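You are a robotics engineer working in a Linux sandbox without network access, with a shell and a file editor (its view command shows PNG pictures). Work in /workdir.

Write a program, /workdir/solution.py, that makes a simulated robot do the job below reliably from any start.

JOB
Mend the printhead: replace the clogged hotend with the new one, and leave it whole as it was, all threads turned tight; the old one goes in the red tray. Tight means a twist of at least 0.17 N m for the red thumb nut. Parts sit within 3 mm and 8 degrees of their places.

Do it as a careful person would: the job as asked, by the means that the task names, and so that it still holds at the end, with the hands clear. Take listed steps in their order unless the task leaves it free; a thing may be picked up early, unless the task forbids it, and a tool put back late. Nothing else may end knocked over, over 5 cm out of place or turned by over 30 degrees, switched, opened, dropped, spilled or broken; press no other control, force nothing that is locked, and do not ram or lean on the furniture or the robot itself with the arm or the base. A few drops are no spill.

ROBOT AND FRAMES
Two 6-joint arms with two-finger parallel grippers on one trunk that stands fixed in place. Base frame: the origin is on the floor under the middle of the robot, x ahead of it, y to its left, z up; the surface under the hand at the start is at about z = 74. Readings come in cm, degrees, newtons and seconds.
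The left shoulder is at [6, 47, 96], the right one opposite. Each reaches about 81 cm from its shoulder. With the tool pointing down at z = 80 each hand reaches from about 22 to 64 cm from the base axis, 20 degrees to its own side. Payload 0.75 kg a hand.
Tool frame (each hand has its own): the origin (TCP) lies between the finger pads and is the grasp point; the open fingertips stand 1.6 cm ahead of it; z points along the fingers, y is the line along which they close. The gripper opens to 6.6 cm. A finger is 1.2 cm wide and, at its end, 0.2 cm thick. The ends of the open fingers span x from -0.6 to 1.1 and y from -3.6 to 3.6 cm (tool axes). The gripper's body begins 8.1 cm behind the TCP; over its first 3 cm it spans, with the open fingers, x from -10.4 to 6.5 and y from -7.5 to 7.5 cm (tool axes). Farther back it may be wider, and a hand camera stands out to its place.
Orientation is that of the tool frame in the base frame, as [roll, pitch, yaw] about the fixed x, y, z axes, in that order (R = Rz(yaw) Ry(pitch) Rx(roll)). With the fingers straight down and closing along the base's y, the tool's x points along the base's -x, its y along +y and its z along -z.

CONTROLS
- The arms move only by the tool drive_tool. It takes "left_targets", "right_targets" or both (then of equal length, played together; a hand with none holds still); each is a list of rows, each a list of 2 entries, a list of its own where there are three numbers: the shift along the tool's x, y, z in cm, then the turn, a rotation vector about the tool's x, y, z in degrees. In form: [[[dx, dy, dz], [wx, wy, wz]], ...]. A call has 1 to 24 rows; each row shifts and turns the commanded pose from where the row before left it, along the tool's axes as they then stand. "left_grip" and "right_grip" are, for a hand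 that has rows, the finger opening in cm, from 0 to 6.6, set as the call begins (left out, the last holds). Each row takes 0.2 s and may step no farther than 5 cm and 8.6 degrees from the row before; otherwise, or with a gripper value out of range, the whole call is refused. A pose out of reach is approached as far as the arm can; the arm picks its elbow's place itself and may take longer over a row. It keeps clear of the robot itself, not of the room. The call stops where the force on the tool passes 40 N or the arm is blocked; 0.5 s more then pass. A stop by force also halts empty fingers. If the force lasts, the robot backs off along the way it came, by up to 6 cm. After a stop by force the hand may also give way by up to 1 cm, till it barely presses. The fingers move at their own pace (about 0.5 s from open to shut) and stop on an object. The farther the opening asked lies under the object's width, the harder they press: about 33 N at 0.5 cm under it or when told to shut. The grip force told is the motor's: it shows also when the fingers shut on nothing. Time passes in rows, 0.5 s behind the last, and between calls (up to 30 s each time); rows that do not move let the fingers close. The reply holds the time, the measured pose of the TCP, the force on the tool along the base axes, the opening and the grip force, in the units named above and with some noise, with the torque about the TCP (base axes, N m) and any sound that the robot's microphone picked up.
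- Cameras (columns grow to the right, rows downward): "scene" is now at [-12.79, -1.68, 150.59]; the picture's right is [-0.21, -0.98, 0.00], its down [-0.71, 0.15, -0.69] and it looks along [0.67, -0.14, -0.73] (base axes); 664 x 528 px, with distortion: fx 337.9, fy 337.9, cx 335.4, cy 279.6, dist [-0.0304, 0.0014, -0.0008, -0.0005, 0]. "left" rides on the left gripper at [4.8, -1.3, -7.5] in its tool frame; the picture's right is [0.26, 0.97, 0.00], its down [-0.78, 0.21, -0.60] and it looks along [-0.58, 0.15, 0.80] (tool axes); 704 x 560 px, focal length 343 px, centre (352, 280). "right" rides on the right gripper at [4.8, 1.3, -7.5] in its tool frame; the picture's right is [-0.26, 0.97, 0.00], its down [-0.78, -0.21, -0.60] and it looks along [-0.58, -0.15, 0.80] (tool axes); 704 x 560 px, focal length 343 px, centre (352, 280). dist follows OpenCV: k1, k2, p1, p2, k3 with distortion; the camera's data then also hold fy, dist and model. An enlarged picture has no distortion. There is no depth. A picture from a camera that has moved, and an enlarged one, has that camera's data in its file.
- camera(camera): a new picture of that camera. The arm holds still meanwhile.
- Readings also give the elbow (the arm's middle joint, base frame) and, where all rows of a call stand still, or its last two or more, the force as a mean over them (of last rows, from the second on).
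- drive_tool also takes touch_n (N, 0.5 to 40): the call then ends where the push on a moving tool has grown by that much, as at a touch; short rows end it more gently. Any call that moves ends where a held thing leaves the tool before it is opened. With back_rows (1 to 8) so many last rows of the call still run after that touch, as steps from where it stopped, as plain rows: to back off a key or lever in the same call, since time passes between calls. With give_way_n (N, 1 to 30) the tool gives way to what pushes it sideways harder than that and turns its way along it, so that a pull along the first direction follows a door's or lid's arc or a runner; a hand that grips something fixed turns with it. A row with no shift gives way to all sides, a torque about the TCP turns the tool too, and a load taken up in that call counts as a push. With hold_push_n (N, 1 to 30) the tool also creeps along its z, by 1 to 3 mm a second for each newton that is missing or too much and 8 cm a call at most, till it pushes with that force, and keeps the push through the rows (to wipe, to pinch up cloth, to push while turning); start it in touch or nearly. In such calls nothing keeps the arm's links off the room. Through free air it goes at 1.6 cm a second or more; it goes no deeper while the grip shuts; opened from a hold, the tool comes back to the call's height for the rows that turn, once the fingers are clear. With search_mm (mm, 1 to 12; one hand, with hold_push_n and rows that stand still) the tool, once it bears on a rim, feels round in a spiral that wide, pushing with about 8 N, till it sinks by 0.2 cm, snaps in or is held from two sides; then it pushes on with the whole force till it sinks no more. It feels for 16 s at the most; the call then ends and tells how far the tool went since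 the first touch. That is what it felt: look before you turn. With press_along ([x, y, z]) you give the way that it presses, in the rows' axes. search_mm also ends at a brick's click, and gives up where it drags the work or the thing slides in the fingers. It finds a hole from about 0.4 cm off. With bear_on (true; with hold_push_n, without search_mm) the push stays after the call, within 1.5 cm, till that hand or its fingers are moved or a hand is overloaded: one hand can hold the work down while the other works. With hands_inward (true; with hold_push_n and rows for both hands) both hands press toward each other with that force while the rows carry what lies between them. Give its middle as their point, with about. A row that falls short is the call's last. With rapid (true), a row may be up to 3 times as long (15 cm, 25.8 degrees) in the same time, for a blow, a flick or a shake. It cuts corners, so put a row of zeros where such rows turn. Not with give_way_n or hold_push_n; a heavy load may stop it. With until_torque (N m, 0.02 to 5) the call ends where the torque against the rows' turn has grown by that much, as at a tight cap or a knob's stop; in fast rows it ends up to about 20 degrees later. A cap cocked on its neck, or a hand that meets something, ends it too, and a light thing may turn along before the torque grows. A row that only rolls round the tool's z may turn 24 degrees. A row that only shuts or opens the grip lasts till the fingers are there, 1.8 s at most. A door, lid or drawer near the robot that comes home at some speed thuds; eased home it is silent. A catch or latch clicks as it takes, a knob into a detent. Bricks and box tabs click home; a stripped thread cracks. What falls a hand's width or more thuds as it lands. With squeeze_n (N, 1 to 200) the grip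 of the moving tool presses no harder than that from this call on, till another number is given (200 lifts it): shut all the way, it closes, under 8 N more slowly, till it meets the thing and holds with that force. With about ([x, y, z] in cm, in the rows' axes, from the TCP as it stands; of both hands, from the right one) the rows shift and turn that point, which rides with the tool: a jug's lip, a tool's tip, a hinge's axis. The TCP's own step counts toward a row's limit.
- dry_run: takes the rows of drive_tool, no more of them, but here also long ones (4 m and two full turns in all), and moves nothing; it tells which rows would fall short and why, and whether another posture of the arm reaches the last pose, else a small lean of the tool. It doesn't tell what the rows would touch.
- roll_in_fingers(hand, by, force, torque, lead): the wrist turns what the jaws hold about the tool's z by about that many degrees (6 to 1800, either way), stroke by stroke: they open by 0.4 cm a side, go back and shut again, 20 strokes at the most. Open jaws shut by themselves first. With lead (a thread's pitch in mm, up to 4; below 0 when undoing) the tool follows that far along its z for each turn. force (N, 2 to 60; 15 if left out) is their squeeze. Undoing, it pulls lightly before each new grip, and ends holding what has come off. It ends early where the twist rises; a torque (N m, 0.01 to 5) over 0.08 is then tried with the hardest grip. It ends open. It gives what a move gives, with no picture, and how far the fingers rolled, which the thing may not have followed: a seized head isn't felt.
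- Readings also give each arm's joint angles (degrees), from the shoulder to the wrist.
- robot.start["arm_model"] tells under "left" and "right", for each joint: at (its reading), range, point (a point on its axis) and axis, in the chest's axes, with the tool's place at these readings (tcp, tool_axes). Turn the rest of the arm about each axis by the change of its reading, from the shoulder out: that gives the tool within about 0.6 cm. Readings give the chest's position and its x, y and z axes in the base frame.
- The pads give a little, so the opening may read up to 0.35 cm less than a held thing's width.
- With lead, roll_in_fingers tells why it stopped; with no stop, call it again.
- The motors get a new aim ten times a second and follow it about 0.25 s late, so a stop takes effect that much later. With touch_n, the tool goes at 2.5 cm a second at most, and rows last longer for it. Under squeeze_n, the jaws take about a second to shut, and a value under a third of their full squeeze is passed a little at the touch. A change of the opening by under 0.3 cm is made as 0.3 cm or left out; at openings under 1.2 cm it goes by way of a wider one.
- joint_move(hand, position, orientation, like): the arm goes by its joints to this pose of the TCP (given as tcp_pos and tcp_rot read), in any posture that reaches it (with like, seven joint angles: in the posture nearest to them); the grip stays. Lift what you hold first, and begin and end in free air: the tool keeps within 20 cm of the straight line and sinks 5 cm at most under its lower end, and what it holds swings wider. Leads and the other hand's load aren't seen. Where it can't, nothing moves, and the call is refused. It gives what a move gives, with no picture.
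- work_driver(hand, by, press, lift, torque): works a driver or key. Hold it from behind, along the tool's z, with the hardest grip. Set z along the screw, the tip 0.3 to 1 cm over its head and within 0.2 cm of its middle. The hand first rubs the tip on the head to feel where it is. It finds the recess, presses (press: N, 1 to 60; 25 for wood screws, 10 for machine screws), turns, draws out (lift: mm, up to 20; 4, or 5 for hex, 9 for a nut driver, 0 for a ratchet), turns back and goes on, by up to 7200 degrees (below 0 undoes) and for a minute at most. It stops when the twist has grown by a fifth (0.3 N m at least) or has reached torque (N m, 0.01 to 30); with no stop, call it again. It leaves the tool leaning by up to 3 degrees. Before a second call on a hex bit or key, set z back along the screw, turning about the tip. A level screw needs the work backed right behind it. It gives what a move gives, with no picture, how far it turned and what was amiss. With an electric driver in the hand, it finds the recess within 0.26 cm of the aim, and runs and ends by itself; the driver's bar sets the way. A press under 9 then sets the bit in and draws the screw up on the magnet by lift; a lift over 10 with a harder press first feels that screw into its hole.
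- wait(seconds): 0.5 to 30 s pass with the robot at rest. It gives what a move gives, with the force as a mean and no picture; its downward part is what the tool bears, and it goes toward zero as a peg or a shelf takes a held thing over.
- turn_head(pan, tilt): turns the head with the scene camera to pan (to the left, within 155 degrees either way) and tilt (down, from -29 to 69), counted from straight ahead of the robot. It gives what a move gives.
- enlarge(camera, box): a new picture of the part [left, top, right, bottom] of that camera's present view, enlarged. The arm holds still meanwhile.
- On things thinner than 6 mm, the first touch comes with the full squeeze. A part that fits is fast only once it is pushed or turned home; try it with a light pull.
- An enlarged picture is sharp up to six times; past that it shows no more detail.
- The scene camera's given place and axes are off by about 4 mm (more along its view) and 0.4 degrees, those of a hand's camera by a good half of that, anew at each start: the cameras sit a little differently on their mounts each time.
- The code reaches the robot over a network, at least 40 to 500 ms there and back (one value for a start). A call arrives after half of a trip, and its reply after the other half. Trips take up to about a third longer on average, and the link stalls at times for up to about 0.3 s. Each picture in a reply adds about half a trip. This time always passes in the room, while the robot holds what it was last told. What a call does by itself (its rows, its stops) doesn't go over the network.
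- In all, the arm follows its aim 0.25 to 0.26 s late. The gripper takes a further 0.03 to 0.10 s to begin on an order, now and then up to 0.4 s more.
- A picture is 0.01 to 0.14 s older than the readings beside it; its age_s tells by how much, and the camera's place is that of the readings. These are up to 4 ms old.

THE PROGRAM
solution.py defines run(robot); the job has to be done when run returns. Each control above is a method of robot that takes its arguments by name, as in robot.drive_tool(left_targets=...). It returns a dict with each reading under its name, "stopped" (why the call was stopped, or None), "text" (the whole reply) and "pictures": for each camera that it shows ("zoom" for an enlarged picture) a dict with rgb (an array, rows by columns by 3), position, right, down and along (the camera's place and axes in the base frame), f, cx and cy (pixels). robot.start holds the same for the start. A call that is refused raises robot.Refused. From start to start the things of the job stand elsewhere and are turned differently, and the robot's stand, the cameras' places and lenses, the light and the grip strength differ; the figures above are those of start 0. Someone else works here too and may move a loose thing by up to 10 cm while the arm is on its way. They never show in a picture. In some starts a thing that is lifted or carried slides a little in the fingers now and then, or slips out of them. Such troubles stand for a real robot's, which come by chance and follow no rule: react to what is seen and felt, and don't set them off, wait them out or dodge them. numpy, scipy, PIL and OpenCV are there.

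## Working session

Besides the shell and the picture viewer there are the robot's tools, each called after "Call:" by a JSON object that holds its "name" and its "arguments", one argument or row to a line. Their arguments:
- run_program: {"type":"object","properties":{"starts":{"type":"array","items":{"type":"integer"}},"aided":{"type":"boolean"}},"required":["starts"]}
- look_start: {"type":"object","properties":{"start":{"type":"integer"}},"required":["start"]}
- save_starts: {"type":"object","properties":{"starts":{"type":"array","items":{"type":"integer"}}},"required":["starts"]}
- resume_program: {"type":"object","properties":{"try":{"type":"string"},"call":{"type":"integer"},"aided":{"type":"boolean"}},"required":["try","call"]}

Start 0 reads:
time_s: 0.0
left_tcp_pos: [31.1, 16.72, 106.77]
left_tcp_rot: [179.4, -0.5, 179.9]
left_contact_force: [-0.2, 0.3, 0.6]
left_torque: [0.0, 0.02, 0.04]
left_finger_gap: 6.6
left_grip_force: 0.1
left_joint angles: [50.3, 7.2, 0.0, 79.5, 0.1, 94.1, 50.1]
left_elbow: [12.2, 39.59, 125.01]
right_tcp_pos: [28.36, -5.08, 103.14]
right_tcp_rot: [-179.3, -0.5, -179.6]
right_contact_force: [0.5, -0.1, 0.1]
right_torque: [0.04, -0.03, 0.01]
right_finger_gap: 6.6
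right_grip_force: 0.1
right_joint angles: [61.9, 24.6, 0.0, 61.0, 0.1, 95.3, 61.5]
right_elbow: [14.5, -31.19, 120.82]
chest position: [0.01, 0.01, 95.99]
chest axes: [[1.0, 0.0004, 0.0], [-0.0004, 1.0, 0.0], [0.0, 0.0, 1.0]]
head pan, tilt: [-11.9, 46.6]
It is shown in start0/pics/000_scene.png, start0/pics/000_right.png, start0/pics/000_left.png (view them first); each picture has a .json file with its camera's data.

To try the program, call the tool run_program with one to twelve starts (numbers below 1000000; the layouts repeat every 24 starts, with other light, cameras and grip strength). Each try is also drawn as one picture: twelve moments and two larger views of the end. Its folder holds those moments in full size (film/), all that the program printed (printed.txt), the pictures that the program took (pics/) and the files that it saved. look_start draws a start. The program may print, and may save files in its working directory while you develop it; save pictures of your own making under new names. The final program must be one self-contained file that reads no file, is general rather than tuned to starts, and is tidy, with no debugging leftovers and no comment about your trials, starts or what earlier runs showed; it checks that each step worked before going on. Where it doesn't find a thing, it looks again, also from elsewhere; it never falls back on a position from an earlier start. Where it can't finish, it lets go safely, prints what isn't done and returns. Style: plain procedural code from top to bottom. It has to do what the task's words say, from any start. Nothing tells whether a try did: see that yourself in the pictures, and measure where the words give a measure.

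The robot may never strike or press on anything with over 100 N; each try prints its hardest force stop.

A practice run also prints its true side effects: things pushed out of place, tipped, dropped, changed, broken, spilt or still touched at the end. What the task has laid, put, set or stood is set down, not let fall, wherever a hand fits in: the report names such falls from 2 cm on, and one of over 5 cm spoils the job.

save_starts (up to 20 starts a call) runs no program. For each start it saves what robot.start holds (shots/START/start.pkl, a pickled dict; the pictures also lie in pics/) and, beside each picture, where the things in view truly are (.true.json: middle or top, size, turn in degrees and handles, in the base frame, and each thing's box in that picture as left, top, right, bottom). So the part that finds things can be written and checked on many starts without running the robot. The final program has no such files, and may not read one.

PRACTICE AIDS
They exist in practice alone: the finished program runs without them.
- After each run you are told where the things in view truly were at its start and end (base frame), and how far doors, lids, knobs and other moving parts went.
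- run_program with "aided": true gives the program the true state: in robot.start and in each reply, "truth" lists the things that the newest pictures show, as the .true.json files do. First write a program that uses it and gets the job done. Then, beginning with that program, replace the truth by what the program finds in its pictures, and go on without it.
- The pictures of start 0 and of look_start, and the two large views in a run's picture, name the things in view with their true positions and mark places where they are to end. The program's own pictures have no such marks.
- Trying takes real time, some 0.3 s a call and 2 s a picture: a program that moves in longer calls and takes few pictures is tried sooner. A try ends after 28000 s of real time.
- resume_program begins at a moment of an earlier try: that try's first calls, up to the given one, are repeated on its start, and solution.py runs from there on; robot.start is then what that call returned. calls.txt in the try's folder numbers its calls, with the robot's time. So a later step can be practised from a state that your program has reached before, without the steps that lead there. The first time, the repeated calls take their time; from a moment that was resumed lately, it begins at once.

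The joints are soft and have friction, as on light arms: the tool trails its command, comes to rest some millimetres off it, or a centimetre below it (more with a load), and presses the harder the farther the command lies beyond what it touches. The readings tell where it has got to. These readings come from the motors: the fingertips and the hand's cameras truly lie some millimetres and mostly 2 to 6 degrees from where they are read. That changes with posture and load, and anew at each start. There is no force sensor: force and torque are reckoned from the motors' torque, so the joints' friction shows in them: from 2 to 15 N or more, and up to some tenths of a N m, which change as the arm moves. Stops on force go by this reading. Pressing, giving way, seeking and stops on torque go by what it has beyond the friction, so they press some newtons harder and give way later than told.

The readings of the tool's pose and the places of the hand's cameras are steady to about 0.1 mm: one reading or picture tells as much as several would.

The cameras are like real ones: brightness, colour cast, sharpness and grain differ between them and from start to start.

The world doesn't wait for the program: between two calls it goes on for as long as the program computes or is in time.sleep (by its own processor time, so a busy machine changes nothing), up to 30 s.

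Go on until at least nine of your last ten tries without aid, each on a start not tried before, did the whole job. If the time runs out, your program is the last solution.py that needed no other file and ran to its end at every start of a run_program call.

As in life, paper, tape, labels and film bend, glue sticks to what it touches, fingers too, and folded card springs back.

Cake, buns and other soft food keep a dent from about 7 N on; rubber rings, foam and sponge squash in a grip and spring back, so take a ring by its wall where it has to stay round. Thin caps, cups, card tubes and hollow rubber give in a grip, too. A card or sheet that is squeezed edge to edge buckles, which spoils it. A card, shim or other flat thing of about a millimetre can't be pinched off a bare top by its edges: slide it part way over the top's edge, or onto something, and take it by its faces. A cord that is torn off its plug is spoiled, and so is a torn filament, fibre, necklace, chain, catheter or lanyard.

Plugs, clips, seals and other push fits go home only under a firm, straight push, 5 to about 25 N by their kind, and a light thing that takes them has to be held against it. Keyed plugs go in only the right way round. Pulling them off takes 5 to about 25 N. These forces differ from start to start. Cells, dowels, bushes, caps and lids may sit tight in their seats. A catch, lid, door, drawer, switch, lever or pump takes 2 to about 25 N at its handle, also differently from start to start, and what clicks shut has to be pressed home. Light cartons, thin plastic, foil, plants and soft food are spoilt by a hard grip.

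```bash
cd /workdir; ls -laR . | head -50; cat start0/pics/*.json; nproc; free -g; python3 -c "import cv2, scipy, numpy; print(cv2.__version__, scipy.__version__, numpy.__version__)"
```

```text
.:
total 16
drwxr-xr-x  4 agent agent 4096 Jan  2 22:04 .
drwxr-xr-x 22 root  root  4096 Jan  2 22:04 ..
drwxr-xr-x  2 agent agent 4096 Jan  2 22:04 pics
drwxr-xr-x  3 agent agent 4096 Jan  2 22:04 start0

./pics:
total 8
drwxr-xr-x 2 agent agent 4096 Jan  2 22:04 .
drwxr-xr-x 4 agent agent 4096 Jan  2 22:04 ..

./start0:
total 12
drwxr-xr-x 3 agent agent 4096 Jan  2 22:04 .
drwxr-xr-x 4 agent agent 4096 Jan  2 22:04 ..
drwxr-xr-x 2 agent agent 4096 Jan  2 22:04 pics

./start0/pics:
total 1548
drwxr-xr-x 2 agent agent   4096 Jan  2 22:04 .
drwxr-xr-x 3 agent agent   4096 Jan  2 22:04 ..
-rw-r--r-- 1 agent agent    193 Jan  1  1970 000_left.json
-rw-r--r-- 1 agent agent 524833 Jan  1  1970 000_left.png
-rw-r--r-- 1 agent agent    198 Jan  1  1970 000_right.json
-rw-r--r-- 1 agent agent 538391 Jan  1  1970 000_right.png
-rw-r--r-- 1 agent agent    275 Jan  1  1970 000_scene.json
-rw-r--r-- 1 agent agent 492783 Jan  1  1970 000_scene.png
{"position": [26.37, 15.41, 114.3], "right": [-0.2542, 0.967, 0.0128], "down": [0.7806, 0.1974, 0.5931], "along": [0.571, 0.1607, -0.8051], "f": 342.9, "cx": 352.0, "cy": 280.0, "age_s": 0.036}{"position": [23.56, -3.75, 110.67], "right": [0.2493, 0.9683, -0.0133], "down": [0.7812, -0.1929, 0.5937], "along": [0.5724, -0.1585, -0.8045], "f": 342.9, "cx": 352.0, "cy": 280.0, "age_s": 0.027}{"position": [-12.79, -1.68, 150.59], "right": [-0.2066, -0.9784, 0.0], "down": [-0.711, 0.1502, -0.687], "along": [0.6722, -0.142, -0.7266], "f": 337.9, "cx": 335.4, "cy": 279.6, "fy": 337.9, "dist": [-0.0304, 0.0014, -0.0008, -0.0005, 0], "model": "radial", "age_s":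 0.038}2
               total        used        free      shared  buff/cache   available
Mem:               3           0           3           0           0           3
Swap:              0           0           0
4.12.0 1.16.1 2.3.5
```

View /workdir/start0/pics/000_scene.png

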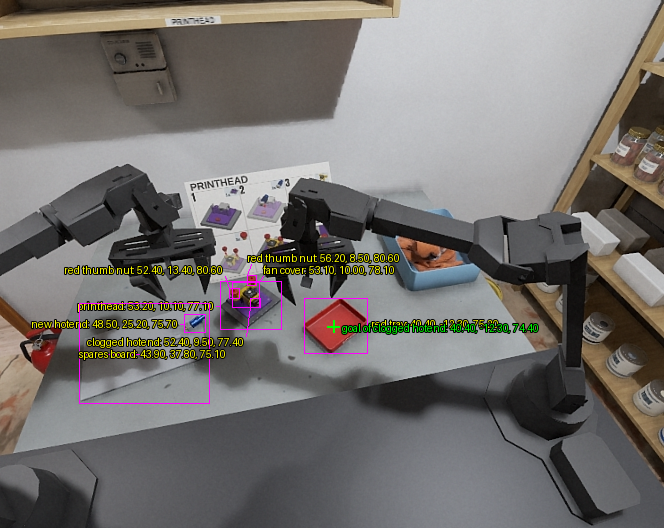

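View /workdir/start0/pics/000_right.png

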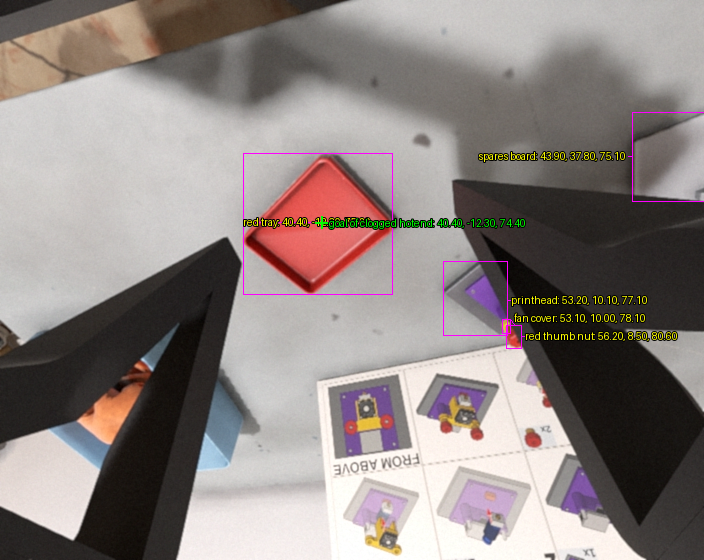

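View /workdir/start0/pics/000_left.png

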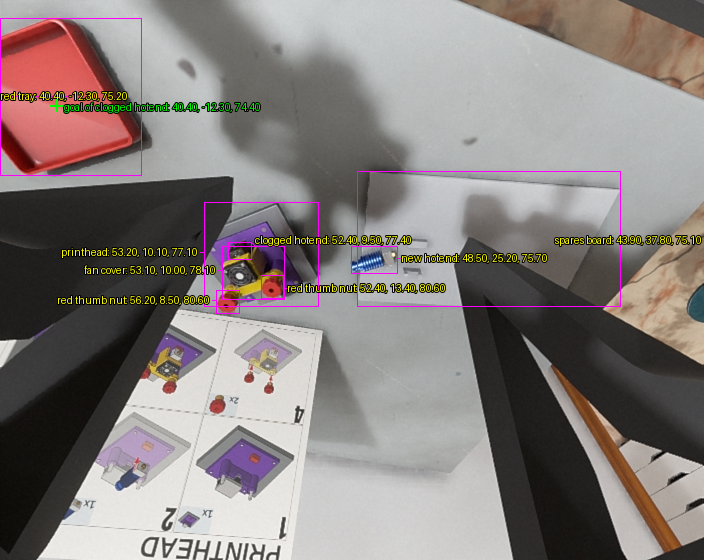

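Call:
{"name": "save_starts", "arguments": {
  "starts": [0,1,2,3,4,5,6,7,8,9,10,11,12,13,14,15,16,17,18,19]
}}

```text
shots/0: start.pkl, pics/000_scene.true.json, pics/000_right.true.json, pics/000_left.true.json
shots/1: start.pkl, pics/000_scene.true.json, pics/000_right.true.json, pics/000_left.true.json
shots/2: start.pkl, pics/000_scene.true.json, pics/000_right.true.json, pics/000_left.true.json
shots/3: start.pkl, pics/000_scene.true.json, pics/000_right.true.json, pics/000_left.true.json
shots/4: start.pkl, pics/000_scene.true.json, pics/000_right.true.json, pics/000_left.true.json
shots/5: start.pkl, pics/000_scene.true.json, pics/000_right.true.json, pics/000_left.true.json
shots/6: start.pkl, pics/000_scene.true.json, pics/000_right.true.json, pics/000_left.true.json
shots/7: start.pkl, pics/000_scene.true.json, pics/000_right.true.json, pics/000_left.true.json
shots/8: start.pkl, pics/000_scene.true.json, pics/000_right.true.json, pics/000_left.true.json
shots/9: start.pkl, pics/000_scene.true.json, pics/000_right.true.json, pics/000_left.true.json
shots/10: start.pkl, pics/000_scene.true.json, pics/000_right.true.json, pics/000_left.true.json
shots/11: start.pkl, pics/000_scene.true.json, pics/000_right.true.json, pics/000_left.true.json
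shots/12: start.pkl, pics/000_scene.true.json, pics/000_right.true.json, pics/000_left.true.json
shots/13: start.pkl, pics/000_scene.true.json, pics/000_right.true.json, pics/000_left.true.json
shots/14: start.pkl, pics/000_scene.true.json, pics/000_right.true.json, pics/000_left.true.json
shots/15: start.pkl, pics/000_scene.true.json, pics/000_right.true.json, pics/000_left.true.json
shots/16: start.pkl, pics/000_scene.true.json, pics/000_right.true.json, pics/000_left.true.json
shots/17: start.pkl, pics/000_scene.true.json, pics/000_right.true.json, pics/000_left.true.json
shots/18: start.pkl, pics/000_scene.true.json, pics/000_right.true.json, pics/000_left.true.json
shots/19: start.pkl, pics/000_scene.true.json, pics/000_right.true.json, pics/000_left.true.json
```

```bash
cd /workdir; ls -R shots/0; cat shots/0/pics/000_scene.true.json; echo; cat shots/0/pics/000_left.true.json; python3 -c "
import pickle
d=pickle.load(open('shots/0/start.pkl','rb'))
for k,v in d.items():
    if k=='pictures':
        for c,p in v.items(): print(c,{a:(b if a!='rgb' else b.shape) for a,b in p.items()})
    else: print(k,':',v)
"; pip list 2>/dev/null
```

```text
shots/0:
pics
start.pkl

shots/0/pics:
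000_left.json
000_left.png
000_left.true.json
000_right.json
000_right.png
000_right.true.json
000_scene.json
000_scene.png
000_scene.true.json
{"time_s": 0.0, "things": [{"name": "printhead", "centre": [53.2, 10.1, 77.1], "size": [13.0, 11.6, 6.2], "yaw": -52.0, "tilt": 0, "foot_top_z": [74.0, 80.2], "box": [220, 281, 281, 329]}, {"name": "new hotend", "centre": [48.5, 25.2, 75.7], "size": [2.2, 6.1, 2.2], "yaw": -143.0, "tilt": 0, "foot_top_z": [74.6, 76.8], "box": [184, 314, 205, 332]}, {"name": "fan cover", "centre": [53.1, 10.0, 78.1], "size": [8.2, 5.1, 4.6], "yaw": -52.0, "tilt": 0, "foot_top_z": [75.8, 80.4], "box": [232, 282, 259, 307]}, {"name": "red thumb nut", "centre": [52.4, 13.4, 80.6], "size": [2.4, 2.4, 2.3], "yaw": -52.0, "tilt": 0, "foot_top_z": [79.4, 81.7], "box": [229, 288, 239, 298]}, {"name": "red thumb nut", "centre": [56.2, 8.5, 80.6], "size": [2.4, 2.4, 2.3], "yaw": -52.0, "tilt": 0, "foot_top_z": [79.4, 81.7], "box": [247, 275, 256, 285]}, {"name": "clogged hotend", "centre": [52.4, 9.5, 77.4], "size": [2.2, 6.1, 2.2], "yaw": -52.0, "tilt": 0, "foot_top_z": [76.3, 78.5], "box": [250, 298, 260, 307]}, {"name": "red tray", "top": [40.4, -12.3, 74.4], "size": [12.8, 9.8], "yaw": -59.0}, {"name": "red tray", "centre": [40.4, -12.3, 75.2], "size": [14.0, 11.0, 2.5], "yaw": -59.0, "tilt": 0, "foot_top_z": [74.0, 76.5], "box": [304, 298, 367, 353]}, {"name": "spares board", "centre": [43.9, 37.8, 75.1], "size": [30.0, 19.0, 2.2], "yaw": -78.0, "tilt": 0, "foot_top_z": [74.0, 76.2], "box": [79, 303, 209, 403]}]}
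{"time_s": 0.0, "things": [{"name": "printhead", "centre": [53.2, 10.1, 77.1], "size": [13.0, 11.6, 6.2], "yaw": -52.0, "tilt": 0, "foot_top_z": [74.0, 80.2], "box": [204, 202, 318, 306]}, {"name": "new hotend", "centre": [48.5, 25.2, 75.7], "size": [2.2, 6.1, 2.2], "yaw": -143.0, "tilt": 0, "foot_top_z": [74.6, 76.8], "box": [351, 246, 397, 273]}, {"name": "fan cover", "centre": [53.1, 10.0, 78.1], "size": [8.2, 5.1, 4.6], "yaw": -52.0, "tilt": 0, "foot_top_z": [75.8, 80.4], "box": [222, 246, 284, 299]}, {"name": "red thumb nut", "centre": [52.4, 13.4, 80.6], "size": [2.4, 2.4, 2.3], "yaw": -52.0, "tilt": 0, "foot_top_z": [79.4, 81.7], "box": [261, 275, 283, 298]}, {"name": "red thumb nut", "centre": [56.2, 8.5, 80.6], "size": [2.4, 2.4, 2.3], "yaw": -52.0, "tilt": 0, "foot_top_z": [79.4, 81.7], "box": [216, 290, 239, 313]}, {"name": "clogged hotend", "centre": [52.4, 9.5, 77.4], "size": [2.2, 6.1, 2.2], "yaw": -52.0, "tilt": 0, "foot_top_z": [76.3, 78.5], "box": [228, 242, 251, 259]}, {"name": "red tray", "top": [40.4, -12.3, 74.4], "size": [12.8, 9.8], "yaw": -59.0}, {"name": "red tray", "centre": [40.4, -12.3, 75.2], "size": [14.0, 11.0, 2.5], "yaw": -59.0, "tilt": 0, "foot_top_z": [74.0, 76.5], "box": [0, 18, 141, 175]}, {"name": "spares board", "centre": [43.9, 37.8, 75.1], "size": [30.0, 19.0, 2.2], "yaw": -78.0, "tilt": 0, "foot_top_z": [74.0, 76.2], "box": [357, 171, 620, 306]}]}stopped : None
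text : time_s: 0.0
left_tcp_pos: [31.1, 16.72, 106.77]
left_tcp_rot: [179.4, -0.5, 179.9]
left_contact_force: [-0.2, 0.3, 0.6]
left_torque: [0.0, 0.02, 0.04]
left_finger_gap: 6.6
left_grip_force: 0.1
left_joint angles: [50.3, 7.2, 0.0, 79.5, 0.1, 94.1, 50.1]
left_elbow: [12.2, 39.59, 125.01]
right_tcp_pos: [28.36, -5.08, 103.14]
right_tcp_rot: [-179.3, -0.5, -179.6]
right_contact_force: [0.5, -0.1, 0.1]
right_torque: [0.04, -0.03, 0.01]
right_finger_gap: 6.6
right_grip_force: 0.1
right_joint angles: [61.9, 24.6, 0.0, 61.0, 0.1, 95.3, 61.5]
right_elbow: [14.5, -31.19, 120.82]
chest position: [0.01, 0.01, 95.99]
chest axes: [[1.0, 0.0004, 0.0], [-0.0004, 1.0, 0.0], [0.0, 0.0, 1.0]]
head pan, tilt: [-11.9, 46.6]
time_s : 0.0
left_tcp_pos : [31.1, 16.72, 106.77]
left_tcp_rot : [179.4, -0.5, 179.9]
left_contact_force : [-0.2, 0.3, 0.6]
left_torque : [0.0, 0.02, 0.04]
left_finger_gap : 6.6
left_grip_force : 0.1
left_joint angles : [50.3, 7.2, 0.0, 79.5, 0.1, 94.1, 50.1]
left_elbow : [12.2, 39.59, 125.01]
right_tcp_pos : [28.36, -5.08, 103.14]
right_tcp_rot : [-179.3, -0.5, -179.6]
right_contact_force : [0.5, -0.1, 0.1]
right_torque : [0.04, -0.03, 0.01]
right_finger_gap : 6.6
right_grip_force : 0.1
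right_joint angles : [61.9, 24.6, 0.0, 61.0, 0.1, 95.3, 61.5]
right_elbow : [14.5, -31.19, 120.82]
chest position : [0.01, 0.01, 95.99]
chest axes : [[1.0, 0.0004, 0.0], [-0.0004, 1.0, 0.0], [0.0, 0.0, 1.0]]
head pan, tilt : [-11.9, 46.6]
scene {'position': array([-12.79,  -1.68, 150.59]), 'right': array([-0.2066, -0.9784,  0.    ]), 'down': array([-0.711 ,  0.1502, -0.687 ]), 'along': array([ 0.6722, -0.142 , -0.7266]), 'f': 337.9, 'cx': 335.4, 'cy': 279.6, 'fy': 337.9, 'dist': array([-0.0304,  0.0014, -0.0008, -0.0005,  0.    ]), 'model': 'radial', 'age_s': 0.038, 'rgb': (528, 664, 3)}
right {'position': array([ 23.56,  -3.75, 110.67]), 'right': array([ 0.2493,  0.9683, -0.0133]), 'down': array([ 0.7812, -0.1929,  0.5937]), 'along': array([ 0.5724, -0.1585, -0.8045]), 'f': 342.9, 'cx': 352.0, 'cy': 280.0, 'age_s': 0.027, 'rgb': (560, 704, 3)}
left {'position': array([ 26.37,  15.41, 114.3 ]), 'right': array([-0.2542,  0.967 ,  0.0128]), 'down': array([0.7806, 0.1974, 0.5931]), 'along': array([ 0.571 ,  0.1607, -0.8051]), 'f': 342.9, 'cx': 352.0, 'cy': 280.0, 'age_s': 0.036, 'rgb': (560, 704, 3)}
arm_model : {'left': {'at': [50.3, 7.23, 0.01, 79.48, 0.08, 94.1, 50.12], 'range': [[-175.0, 175.0], [-104.0, 70.0], [0.0, 0.0], [2.0, 178.0], [-175.0, 175.0], [-105.0, 126.0], [-175.0, 175.0]], 'point': [[6.0, 47.0, -4.8], [6.0, 47.0, 0.0], [6.0, 47.0, 0.0], [12.19, 39.55, 29.01], [24.94, 24.19, 30.16], [31.32, 16.5, 30.73], [31.21, 16.61, 20.26]], 'axis': [[0.0, 0.0, -1.0], [0.7694, 0.6388, 0.0], [0.0, 0.0, 0.0], [0.7694, 0.6388, 0.0], [-0.6377, 0.7681, -0.0573], [0.7695, 0.6387, -0.0014], [0.0102, -0.01, 0.9999]], 'slides': [False, False, False, False, False, False, False], 'tcp': [31.12, 16.7, 10.76], 'tool_axes': [[-1.0, 0.0024, 0.0094], [0.0025, 0.9999, 0.01], [-0.0094, 0.01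, -0.9999]]}, 'right': {'at': [61.86, 24.61, 0.01, 60.97, 0.14, 95.33, 61.47], 'range': [[-175.0, 175.0], [-104.0, 70.0], [0.0, 0.0], [2.0, 178.0], [-175.0, 175.0], [-105.0, 126.0], [-175.0, 175.0]], 'point': [[6.0, -47.0, -4.81], [6.0, -47.0, 0.0], [6.0, -47.0, 0.0], [14.45, -31.21, 24.79], [23.85, -13.63, 26.33], [28.55, -4.83, 27.1], [28.45, -4.97, 16.63]], 'axis': [[0.0, 0.0, 1.0], [-0.8818, 0.4716, 0.0], [0.0, 0.0, 0.0], [-0.8818, 0.4716, 0.0], [0.4702, 0.8792, 0.077], [-0.8819, 0.4715, 0.0024], [-0.0096, -0.0129, -0.9999]], 'slides': [False, False, False, False, False, False, False], 'tcp': [28.37, -5.09, 7.13], 'tool_axes': [[-0.9999, -0.0061, 0.0088], [-0.0062, 0.9999, -0.0128], [-0.0088, -0.0129, -0.9999]]}}
```

Call:
{"name": "save_starts", "arguments": {
  "starts": [20,21,22,23]
}}

```text
shots/20: start.pkl, pics/000_scene.true.json, pics/000_right.true.json, pics/000_left.true.json
shots/21: start.pkl, pics/000_scene.true.json, pics/000_right.true.json, pics/000_left.true.json
shots/22: start.pkl, pics/000_scene.true.json, pics/000_right.true.json, pics/000_left.true.json
shots/23: start.pkl, pics/000_scene.true.json, pics/000_right.true.json, pics/000_left.true.json
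```

```bash
cd /workdir; mkdir -p tools view; cat > tools/list.py <<'E'
import json,pickle,numpy as np
for s in range(24):
    d=pickle.load(open(f'shots/{s}/start.pkl','rb'))
    th={}
    for c in ('scene','left','right'):
        for t in json.load(open(f'shots/{s}/pics/000_{c}.true.json'))['things']:
            if 'centre' in t: th[(t['name'],tuple(t['centre']))]=t
    print('==',s,'L',d['left_tcp_pos'],d['left_tcp_rot'],'R',d['right_tcp_pos'],d['right_tcp_rot'],'chest',d['chest position'],d['chest axes'][0],'head',d['head pan, tilt'],d['pictures']['scene']['position'],d['pictures']['scene']['f'],d['pictures']['left']['f'],d['pictures']['left']['rgb'].shape)
    for k,t in sorted(th.items()): print('    ',t['name'],t['centre'],t['size'],t['yaw'],t['foot_top_z'])
E
python3 tools/list.py
python3 - <<'E'
from PIL import Image
for k in range(2):
    W=Image.new('RGB',(664*3,528*4))
    for i in range(12):
        W.paste(Image.open(f'/workdir/shots/{k*12+i}/pics/000_scene.png'),(664*(i%3),528*(i//3)))
    W.save(f'/workdir/view/scenes{k}.png')
E
```

```text
== 0 L [31.1, 16.72, 106.77] [179.4, -0.5, 179.9] R [28.36, -5.08, 103.14] [-179.3, -0.5, -179.6] chest [0.01, 0.01, 95.99] [1.0, 0.0004, 0.0] head [-11.9, 46.6] [-12.79  -1.68 150.59] 337.9 342.9 (560, 704, 3)
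     clogged hotend [52.4, 9.5, 77.4] [2.2, 6.1, 2.2] -52.0 [76.3, 78.5]
     fan cover [53.1, 10.0, 78.1] [8.2, 5.1, 4.6] -52.0 [75.8, 80.4]
     new hotend [48.5, 25.2, 75.7] [2.2, 6.1, 2.2] -143.0 [74.6, 76.8]
     printhead [53.2, 10.1, 77.1] [13.0, 11.6, 6.2] -52.0 [74.0, 80.2]
     red thumb nut [52.4, 13.4, 80.6] [2.4, 2.4, 2.3] -52.0 [79.4, 81.7]
     red thumb nut [56.2, 8.5, 80.6] [2.4, 2.4, 2.3] -52.0 [79.4, 81.7]
     red tray [40.4, -12.3, 75.2] [14.0, 11.0, 2.5] -59.0 [74.0, 76.5]
     spares board [43.9, 37.8, 75.1] [30.0, 19.0, 2.2] -78.0 [74.0, 76.2]
== 1 L [38.58, 27.63, 103.58] [179.6, -0.7, 179.9] R [28.34, -5.17, 107.67] [-179.2, -0.4, -179.6] chest [-0.0, -0.0, 96.0] [1.0, 0.0, 0.0] head [14.9, 45.4] [-12.79   2.11 150.76] 371.3 342.9 (560, 704, 3)
     clogged hotend [37.5, 3.4, 77.4] [2.2, 6.1, 2.2] -51.0 [76.3, 78.5]
     fan cover [38.1, 3.9, 78.1] [8.2, 5.1, 4.6] -51.0 [75.8, 80.4]
     new hotend [36.0, 35.4, 75.7] [2.2, 6.1, 2.2] 39.0 [74.6, 76.8]
     printhead [38.2, 3.9, 77.1] [13.0, 11.6, 6.2] -51.0 [74.0, 80.2]
     red thumb nut [37.4, 7.2, 80.6] [2.4, 2.4, 2.3] -51.0 [79.4, 81.7]
     red thumb nut [41.3, 2.4, 80.6] [2.4, 2.4, 2.3] -51.0 [79.4, 81.7]
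     red tray [44.9, -19.3, 75.2] [14.0, 11.0, 2.5] -56.0 [74.0, 76.5]
     spares board [36.3, 33.9, 75.1] [30.0, 19.0, 2.2] -101.0 [74.0, 76.2]
== 2 L [29.86, 18.98, 108.04] [179.3, -0.6, 179.9] R [34.87, -5.06, 103.4] [-179.1, -0.6, -179.8] chest [-0.01, 0.01, 96.0] [1.0, 0.0, 0.0] head [-1.0, 47.7] [-1.2710e+01 -1.4000e-01  1.5043e+02] 374.0 342.9 (560, 704, 3)
     clogged hotend [48.2, 7.8, 77.4] [2.2, 6.1, 2.2] -100.0 [76.3, 78.5]
     fan cover [49.0, 7.7, 78.1] [8.2, 5.1, 4.6] -100.0 [75.8, 80.4]
     new hotend [35.9, 32.3, 75.7] [2.2, 6.1, 2.2] -106.0 [74.3, 77.0]
     printhead [49.2, 7.7, 77.1] [13.0, 11.6, 6.2] -100.0 [74.0, 80.2]
     printhead leaflet [70.6, 0.1, 87.3] [42.0, 19.3, 26.5] -94.0 [74.0, 100.5]
     red thumb nut [50.0, 4.4, 80.6] [2.4, 2.4, 2.3] -100.0 [79.4, 81.7]
     red thumb nut [51.1, 10.5, 80.6] [2.4, 2.4, 2.3] -100.0 [79.4, 81.7]
     red tray [46.9, -12.1, 75.2] [14.0, 11.0, 2.5] -83.0 [74.0, 76.5]
     spares board [37.8, 37.3, 75.1] [30.0, 19.0, 2.2] -87.0 [74.0, 76.2]
== 3 L [36.23, 20.62, 98.65] [179.4, -0.7, 179.9] R [28.24, -5.63, 105.09] [-179.2, -0.6, -179.7] chest [0.0, 0.01, 95.97] [1.0, 0.0, 0.0] head [11.2, 56.2] [-13.69   1.39 149.31] 312.7 342.9 (560, 704, 3)
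     clogged hotend [36.8, 6.8, 77.4] [2.2, 6.1, 2.2] -123.0 [76.3, 78.5]
     fan cover [37.5, 6.4, 78.1] [8.2, 5.1, 4.6] -123.0 [75.8, 80.4]
     new hotend [43.4, 37.4, 75.7] [2.2, 6.1, 2.2] -107.0 [74.6, 76.8]
     printhead [37.6, 6.3, 77.1] [13.0, 11.6, 6.2] -123.0 [74.0, 80.2]
     printhead leaflet [73.0, 14.7, 87.3] [42.0, 19.3, 26.5] -104.0 [74.0, 100.5]
     red thumb nut [37.1, 2.9, 80.6] [2.4, 2.4, 2.3] -123.0 [79.4, 81.7]
     red thumb nut [40.5, 8.1, 80.6] [2.4, 2.4, 2.3] -123.0 [79.4, 81.7]
     red tray [47.8, -14.5, 75.2] [14.0, 11.0, 2.5] -101.0 [74.0, 76.5]
     spares board [43.4, 36.4, 75.1] [30.0, 19.0, 2.2] -96.0 [74.0, 76.2]
== 4 L [26.39, 11.76, 107.35] [179.1, -0.4, 179.7] R [36.39, -20.33, 104.1] [-179.4, -0.8, -179.7] chest [0.01, -0.01, 95.98] [1.0, 0.0, 0.0] head [6.3, 45.9] [-12.61   0.89 150.68] 303.5 342.9 (560, 704, 3)
     clogged hotend [40.2, -1.9, 77.4] [2.2, 6.1, 2.2] -42.0 [76.3, 78.5]
     fan cover [40.7, -1.3, 78.1] [8.2, 5.1, 4.6] -42.0 [75.8, 80.4]
     new hotend [46.0, 24.2, 75.7] [2.2, 6.1, 2.2] 175.0 [74.6, 76.8]
     printhead [40.8, -1.1, 77.1] [13.0, 11.6, 6.2] -42.0 [74.0, 80.2]
     red thumb nut [39.5, 2.0, 80.6] [2.4, 2.4, 2.3] -42.0 [79.4, 81.7]
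     red thumb nut [44.1, -2.2, 80.6] [2.4, 2.4, 2.3] -42.0 [79.4, 81.7]
     red tray [50.2, -23.0, 75.2] [14.0, 11.0, 2.5] -96.0 [74.0, 76.5]
     spares board [46.4, 27.0, 75.1] [30.0, 19.0, 2.2] -82.0 [74.0, 76.2]
== 5 L [41.52, 26.96, 100.07] [179.6, -0.9, 179.9] R [34.88, -4.67, 101.46] [-179.3, -0.5, -179.7] chest [-0.01, 0.01, 96.0] [1.0, 0.0004, 0.0] head [-9.8, 57.6] [-13.8   -1.19 149.13] 347.4 342.9 (560, 704, 3)
     clogged hotend [49.7, 10.6, 77.4] [2.2, 6.1, 2.2] -109.0 [76.3, 78.5]
     fan cover [50.4, 10.4, 78.1] [8.2, 5.1, 4.6] -109.0 [75.8, 80.4]
     new hotend [54.7, 26.7, 75.7] [2.2, 6.1, 2.2] 146.0 [74.3, 77.0]
     printhead [50.6, 10.3, 77.1] [13.0, 11.6, 6.2] -109.0 [74.0, 80.2]
     red thumb nut [50.9, 6.9, 80.6] [2.4, 2.4, 2.3] -109.0 [79.4, 81.7]
     red thumb nut [52.9, 12.8, 80.6] [2.4, 2.4, 2.3] -109.0 [79.4, 81.7]
     red tray [54.8, -10.6, 75.2] [14.0, 11.0, 2.5] -71.0 [74.0, 76.5]
     spares board [49.8, 36.6, 75.1] [30.0, 19.0, 2.2] -93.0 [74.0, 76.2]
== 6 L [38.17, 16.74, 98.71] [179.3, -0.7, 179.9] R [33.49, -11.02, 104.72] [-179.2, -0.6, -179.7] chest [-0.01, -0.01, 96.0] [1.0, 0.0, 0.0] head [-9.2, 44.9] [-12.58  -1.31 150.83] 327.9 342.9 (560, 704, 3)
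     clogged hotend [44.0, 5.3, 77.4] [2.2, 6.1, 2.2] -109.0 [76.3, 78.5]
     fan cover [44.8, 5.0, 78.1] [8.2, 5.1, 4.6] -109.0 [75.8, 80.4]
     new hotend [47.6, 26.6, 75.7] [2.2, 6.1, 2.2] -51.0 [74.3, 77.0]
     printhead [44.9, 5.0, 77.1] [13.0, 11.6, 6.2] -109.0 [74.0, 80.2]
     printhead leaflet [70.6, 3.8, 87.3] [42.0, 19.3, 26.5] -93.0 [74.0, 100.5]
     red thumb nut [45.2, 1.6, 80.6] [2.4, 2.4, 2.3] -109.0 [79.4, 81.7]
     red thumb nut [47.3, 7.4, 80.6] [2.4, 2.4, 2.3] -109.0 [79.4, 81.7]
     red tray [48.4, -17.4, 75.2] [14.0, 11.0, 2.5] -108.0 [74.0, 76.5]
     spares board [42.5, 34.7, 75.1] [30.0, 19.0, 2.2] -103.0 [74.0, 76.2]
== 7 L [45.2, 37.9, 103.42] [179.7, -0.8, 179.9] R [34.85, -4.97, 99.04] [-179.2, -0.7, -179.7] chest [0.01, 0.0, 96.0] [1.0, 0.0, 0.0] head [23.6, 45.1] [-13.18   3.3  150.81] 328.1 342.9 (560, 704, 3)
     clogged hotend [41.3, 10.6, 77.4] [2.2, 6.1, 2.2] -68.0 [76.3, 78.5]
     fan cover [42.1, 10.9, 78.1] [8.2, 5.1, 4.6] -68.0 [75.8, 80.4]
     new hotend [43.7, 41.9, 75.7] [2.2, 6.1, 2.2] -30.0 [74.3, 77.0]
     printhead [42.2, 11.0, 77.1] [13.0, 11.6, 6.2] -68.0 [74.0, 80.2]
     red thumb nut [42.4, 14.4, 80.6] [2.4, 2.4, 2.3] -68.0 [79.4, 81.7]
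     red thumb nut [44.7, 8.6, 80.6] [2.4, 2.4, 2.3] -68.0 [79.4, 81.7]
     red tray [39.6, -8.5, 75.2] [14.0, 11.0, 2.5] -83.0 [74.0, 76.5]
     spares board [47.5, 42.4, 75.1] [30.0, 19.0, 2.2] -103.0 [74.0, 76.2]
== 8 L [27.01, 10.25, 106.24] [179.3, -0.3, 179.8] R [32.54, -13.42, 104.91] [-179.4, -0.7, -179.7] chest [0.01, 0.02, 96.0] [1.0, 0.0004, 0.0] head [-3.5, 63.5] [-14.41  -0.38 148.45] 349.1 342.9 (560, 704, 3)
     clogged hotend [34.1, -2.4, 77.4] [2.2, 6.1, 2.2] -66.0 [76.3, 78.5]
     fan cover [34.9, -2.1, 78.1] [8.2, 5.1, 4.6] -66.0 [75.8, 80.4]
     new hotend [37.5, 22.5, 75.7] [2.2, 6.1, 2.2] -29.0 [74.3, 77.0]
     printhead [35.0, -2.0, 77.1] [13.0, 11.6, 6.2] -66.0 [74.0, 80.2]
     red thumb nut [35.0, 1.4, 80.6] [2.4, 2.4, 2.3] -66.0 [79.4, 81.7]
     red thumb nut [37.5, -4.3, 80.6] [2.4, 2.4, 2.3] -66.0 [79.4, 81.7]
     red tray [45.3, -22.8, 75.2] [14.0, 11.0, 2.5] -105.0 [74.0, 76.5]
     spares board [34.9, 26.9, 75.1] [30.0, 19.0, 2.2] -95.0 [74.0, 76.2]
== 9 L [42.87, 34.36, 102.01] [179.8, -0.9, 179.9] R [34.77, -5.54, 100.1] [-179.3, -0.6, -179.7] chest [-0.0, 0.02, 95.99] [1.0, 0.0, 0.0] head [-3.1, 55.2] [-13.45  -0.39 149.43] 307.6 342.9 (560, 704, 3)
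     clogged hotend [45.6, 9.1, 77.4] [2.2, 6.1, 2.2] -121.0 [76.3, 78.5]
     fan cover [46.3, 8.7, 78.1] [8.2, 5.1, 4.6] -121.0 [75.8, 80.4]
     new hotend [53.1, 25.7, 75.7] [2.2, 6.1, 2.2] -132.0 [74.3, 77.1]
     printhead [46.4, 8.6, 77.1] [13.0, 11.6, 6.2] -121.0 [74.0, 80.2]
     red thumb nut [46.0, 5.3, 80.6] [2.4, 2.4, 2.3] -121.0 [79.4, 81.7]
     red thumb nut [49.2, 10.6, 80.6] [2.4, 2.4, 2.3] -121.0 [79.4, 81.7]
     red tray [52.3, -9.0, 75.2] [14.0, 11.0, 2.5] -91.0 [74.0, 76.5]
     spares board [45.2, 38.6, 75.1] [30.0, 19.0, 2.2] -79.0 [74.0, 76.2]
== 10 L [35.45, 22.13, 107.4] [179.3, -0.7, 179.9] R [27.66, -8.11, 105.54] [-179.2, -0.4, -179.6] chest [-0.02, -0.0, 96.0] [1.0, 0.0004, 0.0] head [-1.5, 50.8] [-13.    -0.2  150.01] 317.8 342.9 (560, 704, 3)
     clogged hotend [45.1, 6.2, 77.4] [2.2, 6.1, 2.2] -91.0 [76.3, 78.5]
     fan cover [45.9, 6.1, 78.1] [8.2, 5.1, 4.6] -91.0 [75.8, 80.4]
     new hotend [48.6, 31.3, 75.7] [2.2, 6.1, 2.2] 71.0 [74.3, 77.0]
     printhead [46.1, 6.1, 77.1] [13.0, 11.6, 6.2] -91.0 [74.0, 80.2]
     red thumb nut [47.4, 3.0, 80.6] [2.4, 2.4, 2.3] -91.0 [79.4, 81.7]
     red thumb nut [47.6, 9.2, 80.6] [2.4, 2.4, 2.3] -91.0 [79.4, 81.7]
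     red tray [52.4, -14.6, 75.2] [14.0, 11.0, 2.5] -77.0 [74.0, 76.5]
     spares board [51.1, 36.9, 75.1] [30.0, 19.0, 2.2] -73.0 [74.0, 76.2]
== 11 L [30.65, 17.55, 107.19] [179.3, -0.6, 179.9] R [34.76, -5.67, 103.29] [-179.1, -0.6, -179.8] chest [0.02, 0.0, 96.0] [1.0, 0.0, 0.0] head [1.8, 59.4] [-13.9    0.21 148.92] 337.9 342.9 (560, 704, 3)
     clogged hotend [39.3, 8.6, 77.4] [2.2, 6.1, 2.2] -79.0 [76.3, 78.5]
     fan cover [40.1, 8.8, 78.1] [8.2, 5.1, 4.6] -79.0 [75.8, 80.4]
     new hotend [45.9, 23.8, 75.7] [2.2, 6.1, 2.2] -120.0 [74.3, 77.0]
     printhead [40.2, 8.8, 77.1] [13.0, 11.6, 6.2] -79.0 [74.0, 80.2]
     red thumb nut [41.0, 12.2, 80.6] [2.4, 2.4, 2.3] -79.0 [79.4, 81.7]
     red thumb nut [42.2, 6.1, 80.6] [2.4, 2.4, 2.3] -79.0 [79.4, 81.7]
     red tray [42.8, -11.9, 75.2] [14.0, 11.0, 2.5] -115.0 [74.0, 76.5]
     spares board [48.5, 35.9, 75.1] [30.0, 19.0, 2.2] -103.0 [74.0, 76.2]
== 12 L [33.12, 25.54, 108.09] [179.4, -0.6, 179.9] R [28.47, -4.16, 105.85] [-179.2, -0.5, -179.6] chest [-0.02, -0.01, 96.0] [1.0, 0.0, 0.0] head [23.2, 49.6] [-13.51   3.08 150.17] 326.4 342.9 (560, 704, 3)
     clogged hotend [44.5, 11.8, 77.4] [2.2, 6.1, 2.2] -131.0 [76.3, 78.5]
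     fan cover [45.1, 11.2, 78.1] [8.2, 5.1, 4.6] -131.0 [75.8, 80.4]
     new hotend [53.3, 34.0, 75.7] [2.2, 6.1, 2.2] -148.0 [74.3, 77.0]
     printhead [45.2, 11.1, 77.1] [13.0, 11.6, 6.2] -131.0 [74.0, 80.2]
     red thumb nut [44.2, 7.9, 80.6] [2.4, 2.4, 2.3] -131.0 [79.4, 81.7]
     red thumb nut [48.3, 12.6, 80.6] [2.4, 2.4, 2.3] -131.0 [79.4, 81.7]
     red tray [55.9, -7.8, 75.2] [14.0, 11.0, 2.5] -108.0 [74.0, 76.5]
     spares board [45.4, 38.6, 75.1] [30.0, 19.0, 2.2] -84.0 [74.0, 76.2]
== 13 L [31.88, 15.21, 103.48] [179.2, -0.4, 179.9] R [32.23, -14.41, 104.88] [-179.2, -0.6, -179.8] chest [-0.0, -0.01, 96.0] [1.0, 0.0, 0.0] head [-7.4, 57.0] [-13.69  -0.92 149.21] 321.8 342.9 (560, 704, 3)
     clogged hotend [29.9, 0.0, 77.4] [2.2, 6.1, 2.2] -73.0 [76.3, 78.5]
     fan cover [30.7, 0.3, 78.1] [8.2, 5.1, 4.6] -73.0 [75.8, 80.4]
     new hotend [44.3, 20.8, 75.7] [2.2, 6.1, 2.2] 142.0 [74.3, 77.0]
     printhead [30.8, 0.3, 77.1] [13.0, 11.6, 6.2] -73.0 [74.0, 80.2]
     printhead leaflet [71.3, -9.6, 87.3] [42.0, 19.3, 26.5] -84.0 [74.0, 100.5]
     red thumb nut [31.2, 3.7, 80.6] [2.4, 2.4, 2.3] -73.0 [79.4, 81.7]
     red thumb nut [33.0, -2.2, 80.6] [2.4, 2.4, 2.3] -73.0 [79.4, 81.7]
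     red tray [47.2, -16.9, 75.2] [14.0, 11.0, 2.5] -84.0 [74.0, 76.5]
     spares board [47.5, 32.8, 75.1] [30.0, 19.0, 2.2] -96.0 [74.0, 76.2]
== 14 L [32.66, 13.47, 99.83] [179.3, -0.5, 179.8] R [38.05, -16.88, 99.0] [-179.3, -0.7, -179.7] chest [-0.02, -0.0, 96.0] [1.0, 0.0, 0.0] head [12.9, 48.9] [-13.02   1.76 150.27] 328.6 342.9 (560, 704, 3)
     clogged hotend [38.9, -0.6, 77.4] [2.2, 6.1, 2.2] -131.0 [76.3, 78.5]
     fan cover [39.5, -1.1, 78.1] [8.2, 5.1, 4.6] -131.0 [75.8, 80.4]
     new hotend [50.8, 27.2, 75.7] [2.2, 6.1, 2.2] -136.0 [74.3, 77.0]
     printhead [39.6, -1.2, 77.1] [13.0, 11.6, 6.2] -131.0 [74.0, 80.2]
     red thumb nut [38.7, -4.5, 80.6] [2.4, 2.4, 2.3] -131.0 [79.4, 81.7]
     red thumb nut [42.7, 0.2, 80.6] [2.4, 2.4, 2.3] -131.0 [79.4, 81.7]
     red tray [49.5, -19.5, 75.2] [14.0, 11.0, 2.5] -103.0 [74.0, 76.5]
     spares board [47.2, 27.7, 75.1] [30.0, 19.0, 2.2] -111.0 [74.0, 76.2]
== 15 L [31.96, 15.06, 105.49] [179.4, -0.5, 179.9] R [33.07, -12.2, 101.28] [-179.3, -0.4, -179.7] chest [-0.01, 0.0, 96.01] [1.0, 0.0, 0.0] head [12.8, 63.8] [-14.58   1.39 148.42] 321.6 342.9 (560, 704, 3)
     clogged hotend [31.9, 3.1, 77.4] [2.2, 6.1, 2.2] -83.0 [76.3, 78.5]
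     fan cover [32.7, 3.2, 78.1] [8.2, 5.1, 4.6] -83.0 [75.8, 80.4]
     new hotend [46.6, 14.2, 75.2] [2.2, 6.1, 2.2] 57.0 [73.6, 76.7]
     printhead [32.9, 3.2, 77.1] [13.0, 11.6, 6.2] -83.0 [74.0, 80.2]
     red thumb nut [33.9, 6.4, 80.6] [2.4, 2.4, 2.3] -83.0 [79.4, 81.7]
     red thumb nut [34.6, 0.3, 80.6] [2.4, 2.4, 2.3] -83.0 [79.4, 81.7]
     red tray [43.9, -12.9, 75.2] [14.0, 11.0, 2.5] -90.0 [74.0, 76.5]
     spares board [39.1, 30.9, 75.1] [30.0, 19.0, 2.2] -90.0 [74.0, 76.2]
== 16 L [34.86, 23.08, 104.67] [179.4, -0.6, 179.8] R [27.87, -7.33, 105.87] [-179.3, -0.2, -179.7] chest [-0.01, -0.0, 96.0] [1.0, 0.0004, 0.0] head [4.2, 54.1] [-13.34   0.53 149.58] 307.1 342.9 (560, 704, 3)
     clogged hotend [41.4, 5.7, 77.4] [2.2, 6.1, 2.2] -66.0 [76.3, 78.5]
     fan cover [42.2, 6.0, 78.1] [8.2, 5.1, 4.6] -66.0 [75.8, 80.4]
     new hotend [37.2, 31.8, 75.7] [2.2, 6.1, 2.2] 26.0 [74.3, 77.0]
     printhead [42.3, 6.1, 77.1] [13.0, 11.6, 6.2] -66.0 [74.0, 80.2]
     red thumb nut [42.3, 9.5, 80.6] [2.4, 2.4, 2.3] -66.0 [79.4, 81.7]
     red thumb nut [44.9, 3.8, 80.6] [2.4, 2.4, 2.3] -66.0 [79.4, 81.7]
     red tray [51.5, -17.8, 75.2] [14.0, 11.0, 2.5] -65.0 [74.0, 76.5]
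     spares board [38.0, 32.6, 75.1] [30.0, 19.0, 2.2] -89.0 [74.0, 76.2]
== 17 L [38.75, 15.32, 95.65] [179.3, -0.7, 179.8] R [26.42, -11.48, 107.34] [-179.2, -0.6, -179.7] chest [0.01, -0.01, 95.98] [1.0, 0.0, 0.0] head [14.2, 46.6] [-12.86   1.98 150.59] 359.1 342.9 (560, 704, 3)
     clogged hotend [40.0, -1.0, 77.4] [2.2, 6.1, 2.2] -73.0 [76.3, 78.5]
     fan cover [40.8, -0.8, 78.1] [8.2, 5.1, 4.6] -73.0 [75.8, 80.4]
     new hotend [39.2, 24.6, 75.7] [2.2, 6.1, 2.2] 42.0 [74.3, 77.0]
     printhead [40.9, -0.7, 77.1] [13.0, 11.6, 6.2] -73.0 [74.0, 80.2]
     printhead leaflet [80.3, 8.9, 87.3] [42.0, 19.3, 26.5] -94.0 [74.0, 100.5]
     red thumb nut [41.4, 2.6, 80.6] [2.4, 2.4, 2.3] -73.0 [79.4, 81.7]
     red thumb nut [43.2, -3.3, 80.6] [2.4, 2.4, 2.3] -73.0 [79.4, 81.7]
     red tray [51.2, -18.3, 75.2] [14.0, 11.0, 2.5] -95.0 [74.0, 76.5]
     spares board [44.2, 29.2, 75.1] [30.0, 19.0, 2.2] -80.0 [74.0, 76.2]
== 18 L [36.88, 27.54, 101.43] [179.5, -0.7, 179.9] R [34.71, -5.9, 100.67] [-179.2, -0.5, -179.8] chest [-0.0, 0.0, 95.99] [1.0, 0.0, 0.0] head [-1.6, 51.2] [-13.04  -0.21 149.95] 378.7 342.9 (560, 704, 3)
     clogged hotend [44.4, 6.2, 77.4] [2.2, 6.1, 2.2] -77.0 [76.3, 78.5]
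     fan cover [45.2, 6.4, 78.1] [8.2, 5.1, 4.6] -77.0 [75.8, 80.4]
     new hotend [46.6, 29.2, 75.7] [2.2, 6.1, 2.2] 124.0 [74.3, 77.0]
     printhead [45.4, 6.4, 77.1] [13.0, 11.6, 6.2] -77.0 [74.0, 80.2]
     printhead leaflet [70.8, 2.3, 87.3] [42.0, 19.3, 26.5] -97.0 [74.0, 100.5]
     red thumb nut [46.1, 9.8, 80.6] [2.4, 2.4, 2.3] -77.0 [79.4, 81.7]
     red thumb nut [47.4, 3.7, 80.6] [2.4, 2.4, 2.3] -77.0 [79.4, 81.7]
     red tray [42.6, -11.3, 75.2] [14.0, 11.0, 2.5] -110.0 [74.0, 76.5]
     spares board [39.6, 37.1, 75.1] [30.0, 19.0, 2.2] -96.0 [74.0, 76.2]
== 19 L [36.15, 29.94, 100.19] [179.5, -0.7, 180.0] R [28.21, -5.54, 104.66] [-179.2, -0.5, -179.7] chest [0.0, -0.0, 95.99] [1.0, 0.0004, 0.0] head [15.4, 41.9] [-12.54   2.25 151.27] 345.0 342.9 (560, 704, 3)
     clogged hotend [45.4, 8.2, 77.4] [2.2, 6.1, 2.2] -96.0 [76.3, 78.5]
     fan cover [46.2, 8.1, 78.1] [8.2, 5.1, 4.6] -96.0 [75.8, 80.4]
     new hotend [47.8, 35.0, 75.7] [2.2, 6.1, 2.2] -151.0 [74.3, 77.0]
     printhead [46.3, 8.1, 77.1] [13.0, 11.6, 6.2] -96.0 [74.0, 80.2]
     red thumb nut [47.4, 4.8, 80.6] [2.4, 2.4, 2.3] -96.0 [79.4, 81.7]
     red thumb nut [48.0, 11.0, 80.6] [2.4, 2.4, 2.3] -96.0 [79.4, 81.7]
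     red tray [46.3, -13.2, 75.2] [14.0, 11.0, 2.5] -64.0 [74.0, 76.5]
     spares board [44.1, 36.1, 75.1] [30.0, 19.0, 2.2] -77.0 [74.0, 76.2]
== 20 L [38.59, 25.22, 103.98] [179.5, -0.8, 179.9] R [34.13, -8.65, 100.21] [-179.1, -0.6, -179.7] chest [0.0, -0.02, 96.0] [1.0, 0.0004, 0.0] head [18.3, 51.1] [-13.41   2.4  149.97] 337.0 342.9 (560, 704, 3)
     clogged hotend [36.7, 8.8, 77.4] [2.2, 6.1, 2.2] -110.0 [76.3, 78.5]
     fan cover [37.5, 8.5, 78.1] [8.2, 5.1, 4.6] -110.0 [75.8, 80.4]
     new hotend [51.0, 26.8, 75.7] [2.2, 6.1, 2.2] 29.0 [74.3, 77.0]
     printhead [37.6, 8.5, 77.1] [13.0, 11.6, 6.2] -110.0 [74.0, 80.2]
     printhead leaflet [76.8, 16.7, 87.3] [42.0, 19.3, 26.5] -95.0 [74.0, 100.5]
     red thumb nut [37.8, 5.1, 80.6] [2.4, 2.4, 2.3] -110.0 [79.4, 81.7]
     red thumb nut [40.0, 10.9, 80.6] [2.4, 2.4, 2.3] -110.0 [79.4, 81.7]
     red tray [44.8, -12.9, 75.2] [14.0, 11.0, 2.5] -125.0 [74.0, 76.5]
     spares board [43.9, 35.5, 75.1] [30.0, 19.0, 2.2] -89.0 [74.0, 76.2]
== 21 L [36.77, 19.7, 100.67] [179.4, -0.7, 179.8] R [33.39, -11.07, 102.92] [-179.3, -0.7, -179.8] chest [-0.01, 0.02, 96.0] [1.0, 0.0, 0.0] head [7.1, 43.6] [-12.43   1.04 151.02] 366.7 342.9 (560, 704, 3)
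     clogged hotend [50.3, 8.2, 77.4] [2.2, 6.1, 2.2] -92.0 [76.3, 78.5]
     fan cover [51.1, 8.2, 78.1] [8.2, 5.1, 4.6] -92.0 [75.8, 80.4]
     new hotend [45.6, 38.1, 75.7] [2.2, 6.1, 2.2] 121.0 [74.6, 76.8]
     printhead [51.3, 8.2, 77.1] [13.0, 11.6, 6.2] -92.0 [74.0, 80.2]
     printhead leaflet [72.6, 9.5, 87.3] [42.0, 19.3, 26.5] -87.0 [74.0, 100.5]
     red thumb nut [52.5, 5.1, 80.6] [2.4, 2.4, 2.3] -92.0 [79.4, 81.7]
     red thumb nut [52.8, 11.2, 80.6] [2.4, 2.4, 2.3] -92.0 [79.4, 81.7]
     red tray [43.7, -15.0, 75.2] [14.0, 11.0, 2.5] -99.0 [74.0, 76.5]
     spares board [45.3, 36.4, 75.1] [30.0, 19.0, 2.2] -109.0 [74.0, 76.2]
== 22 L [28.05, 6.76, 106.25] [179.1, -0.4, 179.8] R [36.82, -19.66, 103.38] [-179.4, -0.6, -179.7] chest [0.01, -0.0, 96.01] [1.0, 0.0004, 0.0] head [4.2, 48.1] [-12.77   0.57 150.38] 353.0 342.9 (560, 704, 3)
     clogged hotend [43.7, -3.6, 77.4] [2.2, 6.1, 2.2] -69.0 [76.3, 78.5]
     fan cover [44.5, -3.3, 78.1] [8.2, 5.1, 4.6] -69.0 [75.8, 80.4]
     new hotend [44.3, 19.4, 75.7] [2.2, 6.1, 2.2] -80.0 [74.3, 77.0]
     printhead [44.6, -3.2, 77.1] [13.0, 11.6, 6.2] -69.0 [74.0, 80.2]
     red thumb nut [44.8, 0.2, 80.6] [2.4, 2.4, 2.3] -69.0 [79.4, 81.7]
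     red thumb nut [47.0, -5.6, 80.6] [2.4, 2.4, 2.3] -69.0 [79.4, 81.7]
     red tray [46.1, -26.1, 75.2] [14.0, 11.0, 2.5] -58.0 [74.0, 76.5]
     spares board [40.4, 22.9, 75.1] [30.0, 19.0, 2.2] -93.0 [74.0, 76.2]
== 23 L [27.23, 9.66, 106.84] [179.2, -0.5, 179.8] R [32.17, -14.45, 105.75] [-179.1, -0.7, -179.7] chest [0.0, -0.0, 96.0] [1.0, 0.0, 0.0] head [-14.5, 57.8] [-13.94  -1.75 149.12] 315.1 342.9 (560, 704, 3)
     clogged hotend [39.1, -0.1, 77.4] [2.2, 6.1, 2.2] -89.0 [76.3, 78.5]
     fan cover [39.8, -0.1, 78.1] [8.2, 5.1, 4.6] -89.0 [75.8, 80.4]
     new hotend [32.3, 14.4, 75.7] [2.2, 6.1, 2.2] -39.0 [74.5, 76.9]
     printhead [40.0, -0.1, 77.1] [13.0, 11.6, 6.2] -89.0 [74.0, 80.2]
     red thumb nut [41.3, 3.0, 80.6] [2.4, 2.4, 2.3] -89.0 [79.4, 81.7]
     red thumb nut [41.5, -3.2, 80.6] [2.4, 2.4, 2.3] -89.0 [79.4, 81.7]
     red tray [47.1, -20.8, 75.2] [14.0, 11.0, 2.5] -76.0 [74.0, 76.5]
     spares board [39.8, 27.9, 75.1] [30.0, 19.0, 2.2] -93.0 [74.0, 76.2]
```

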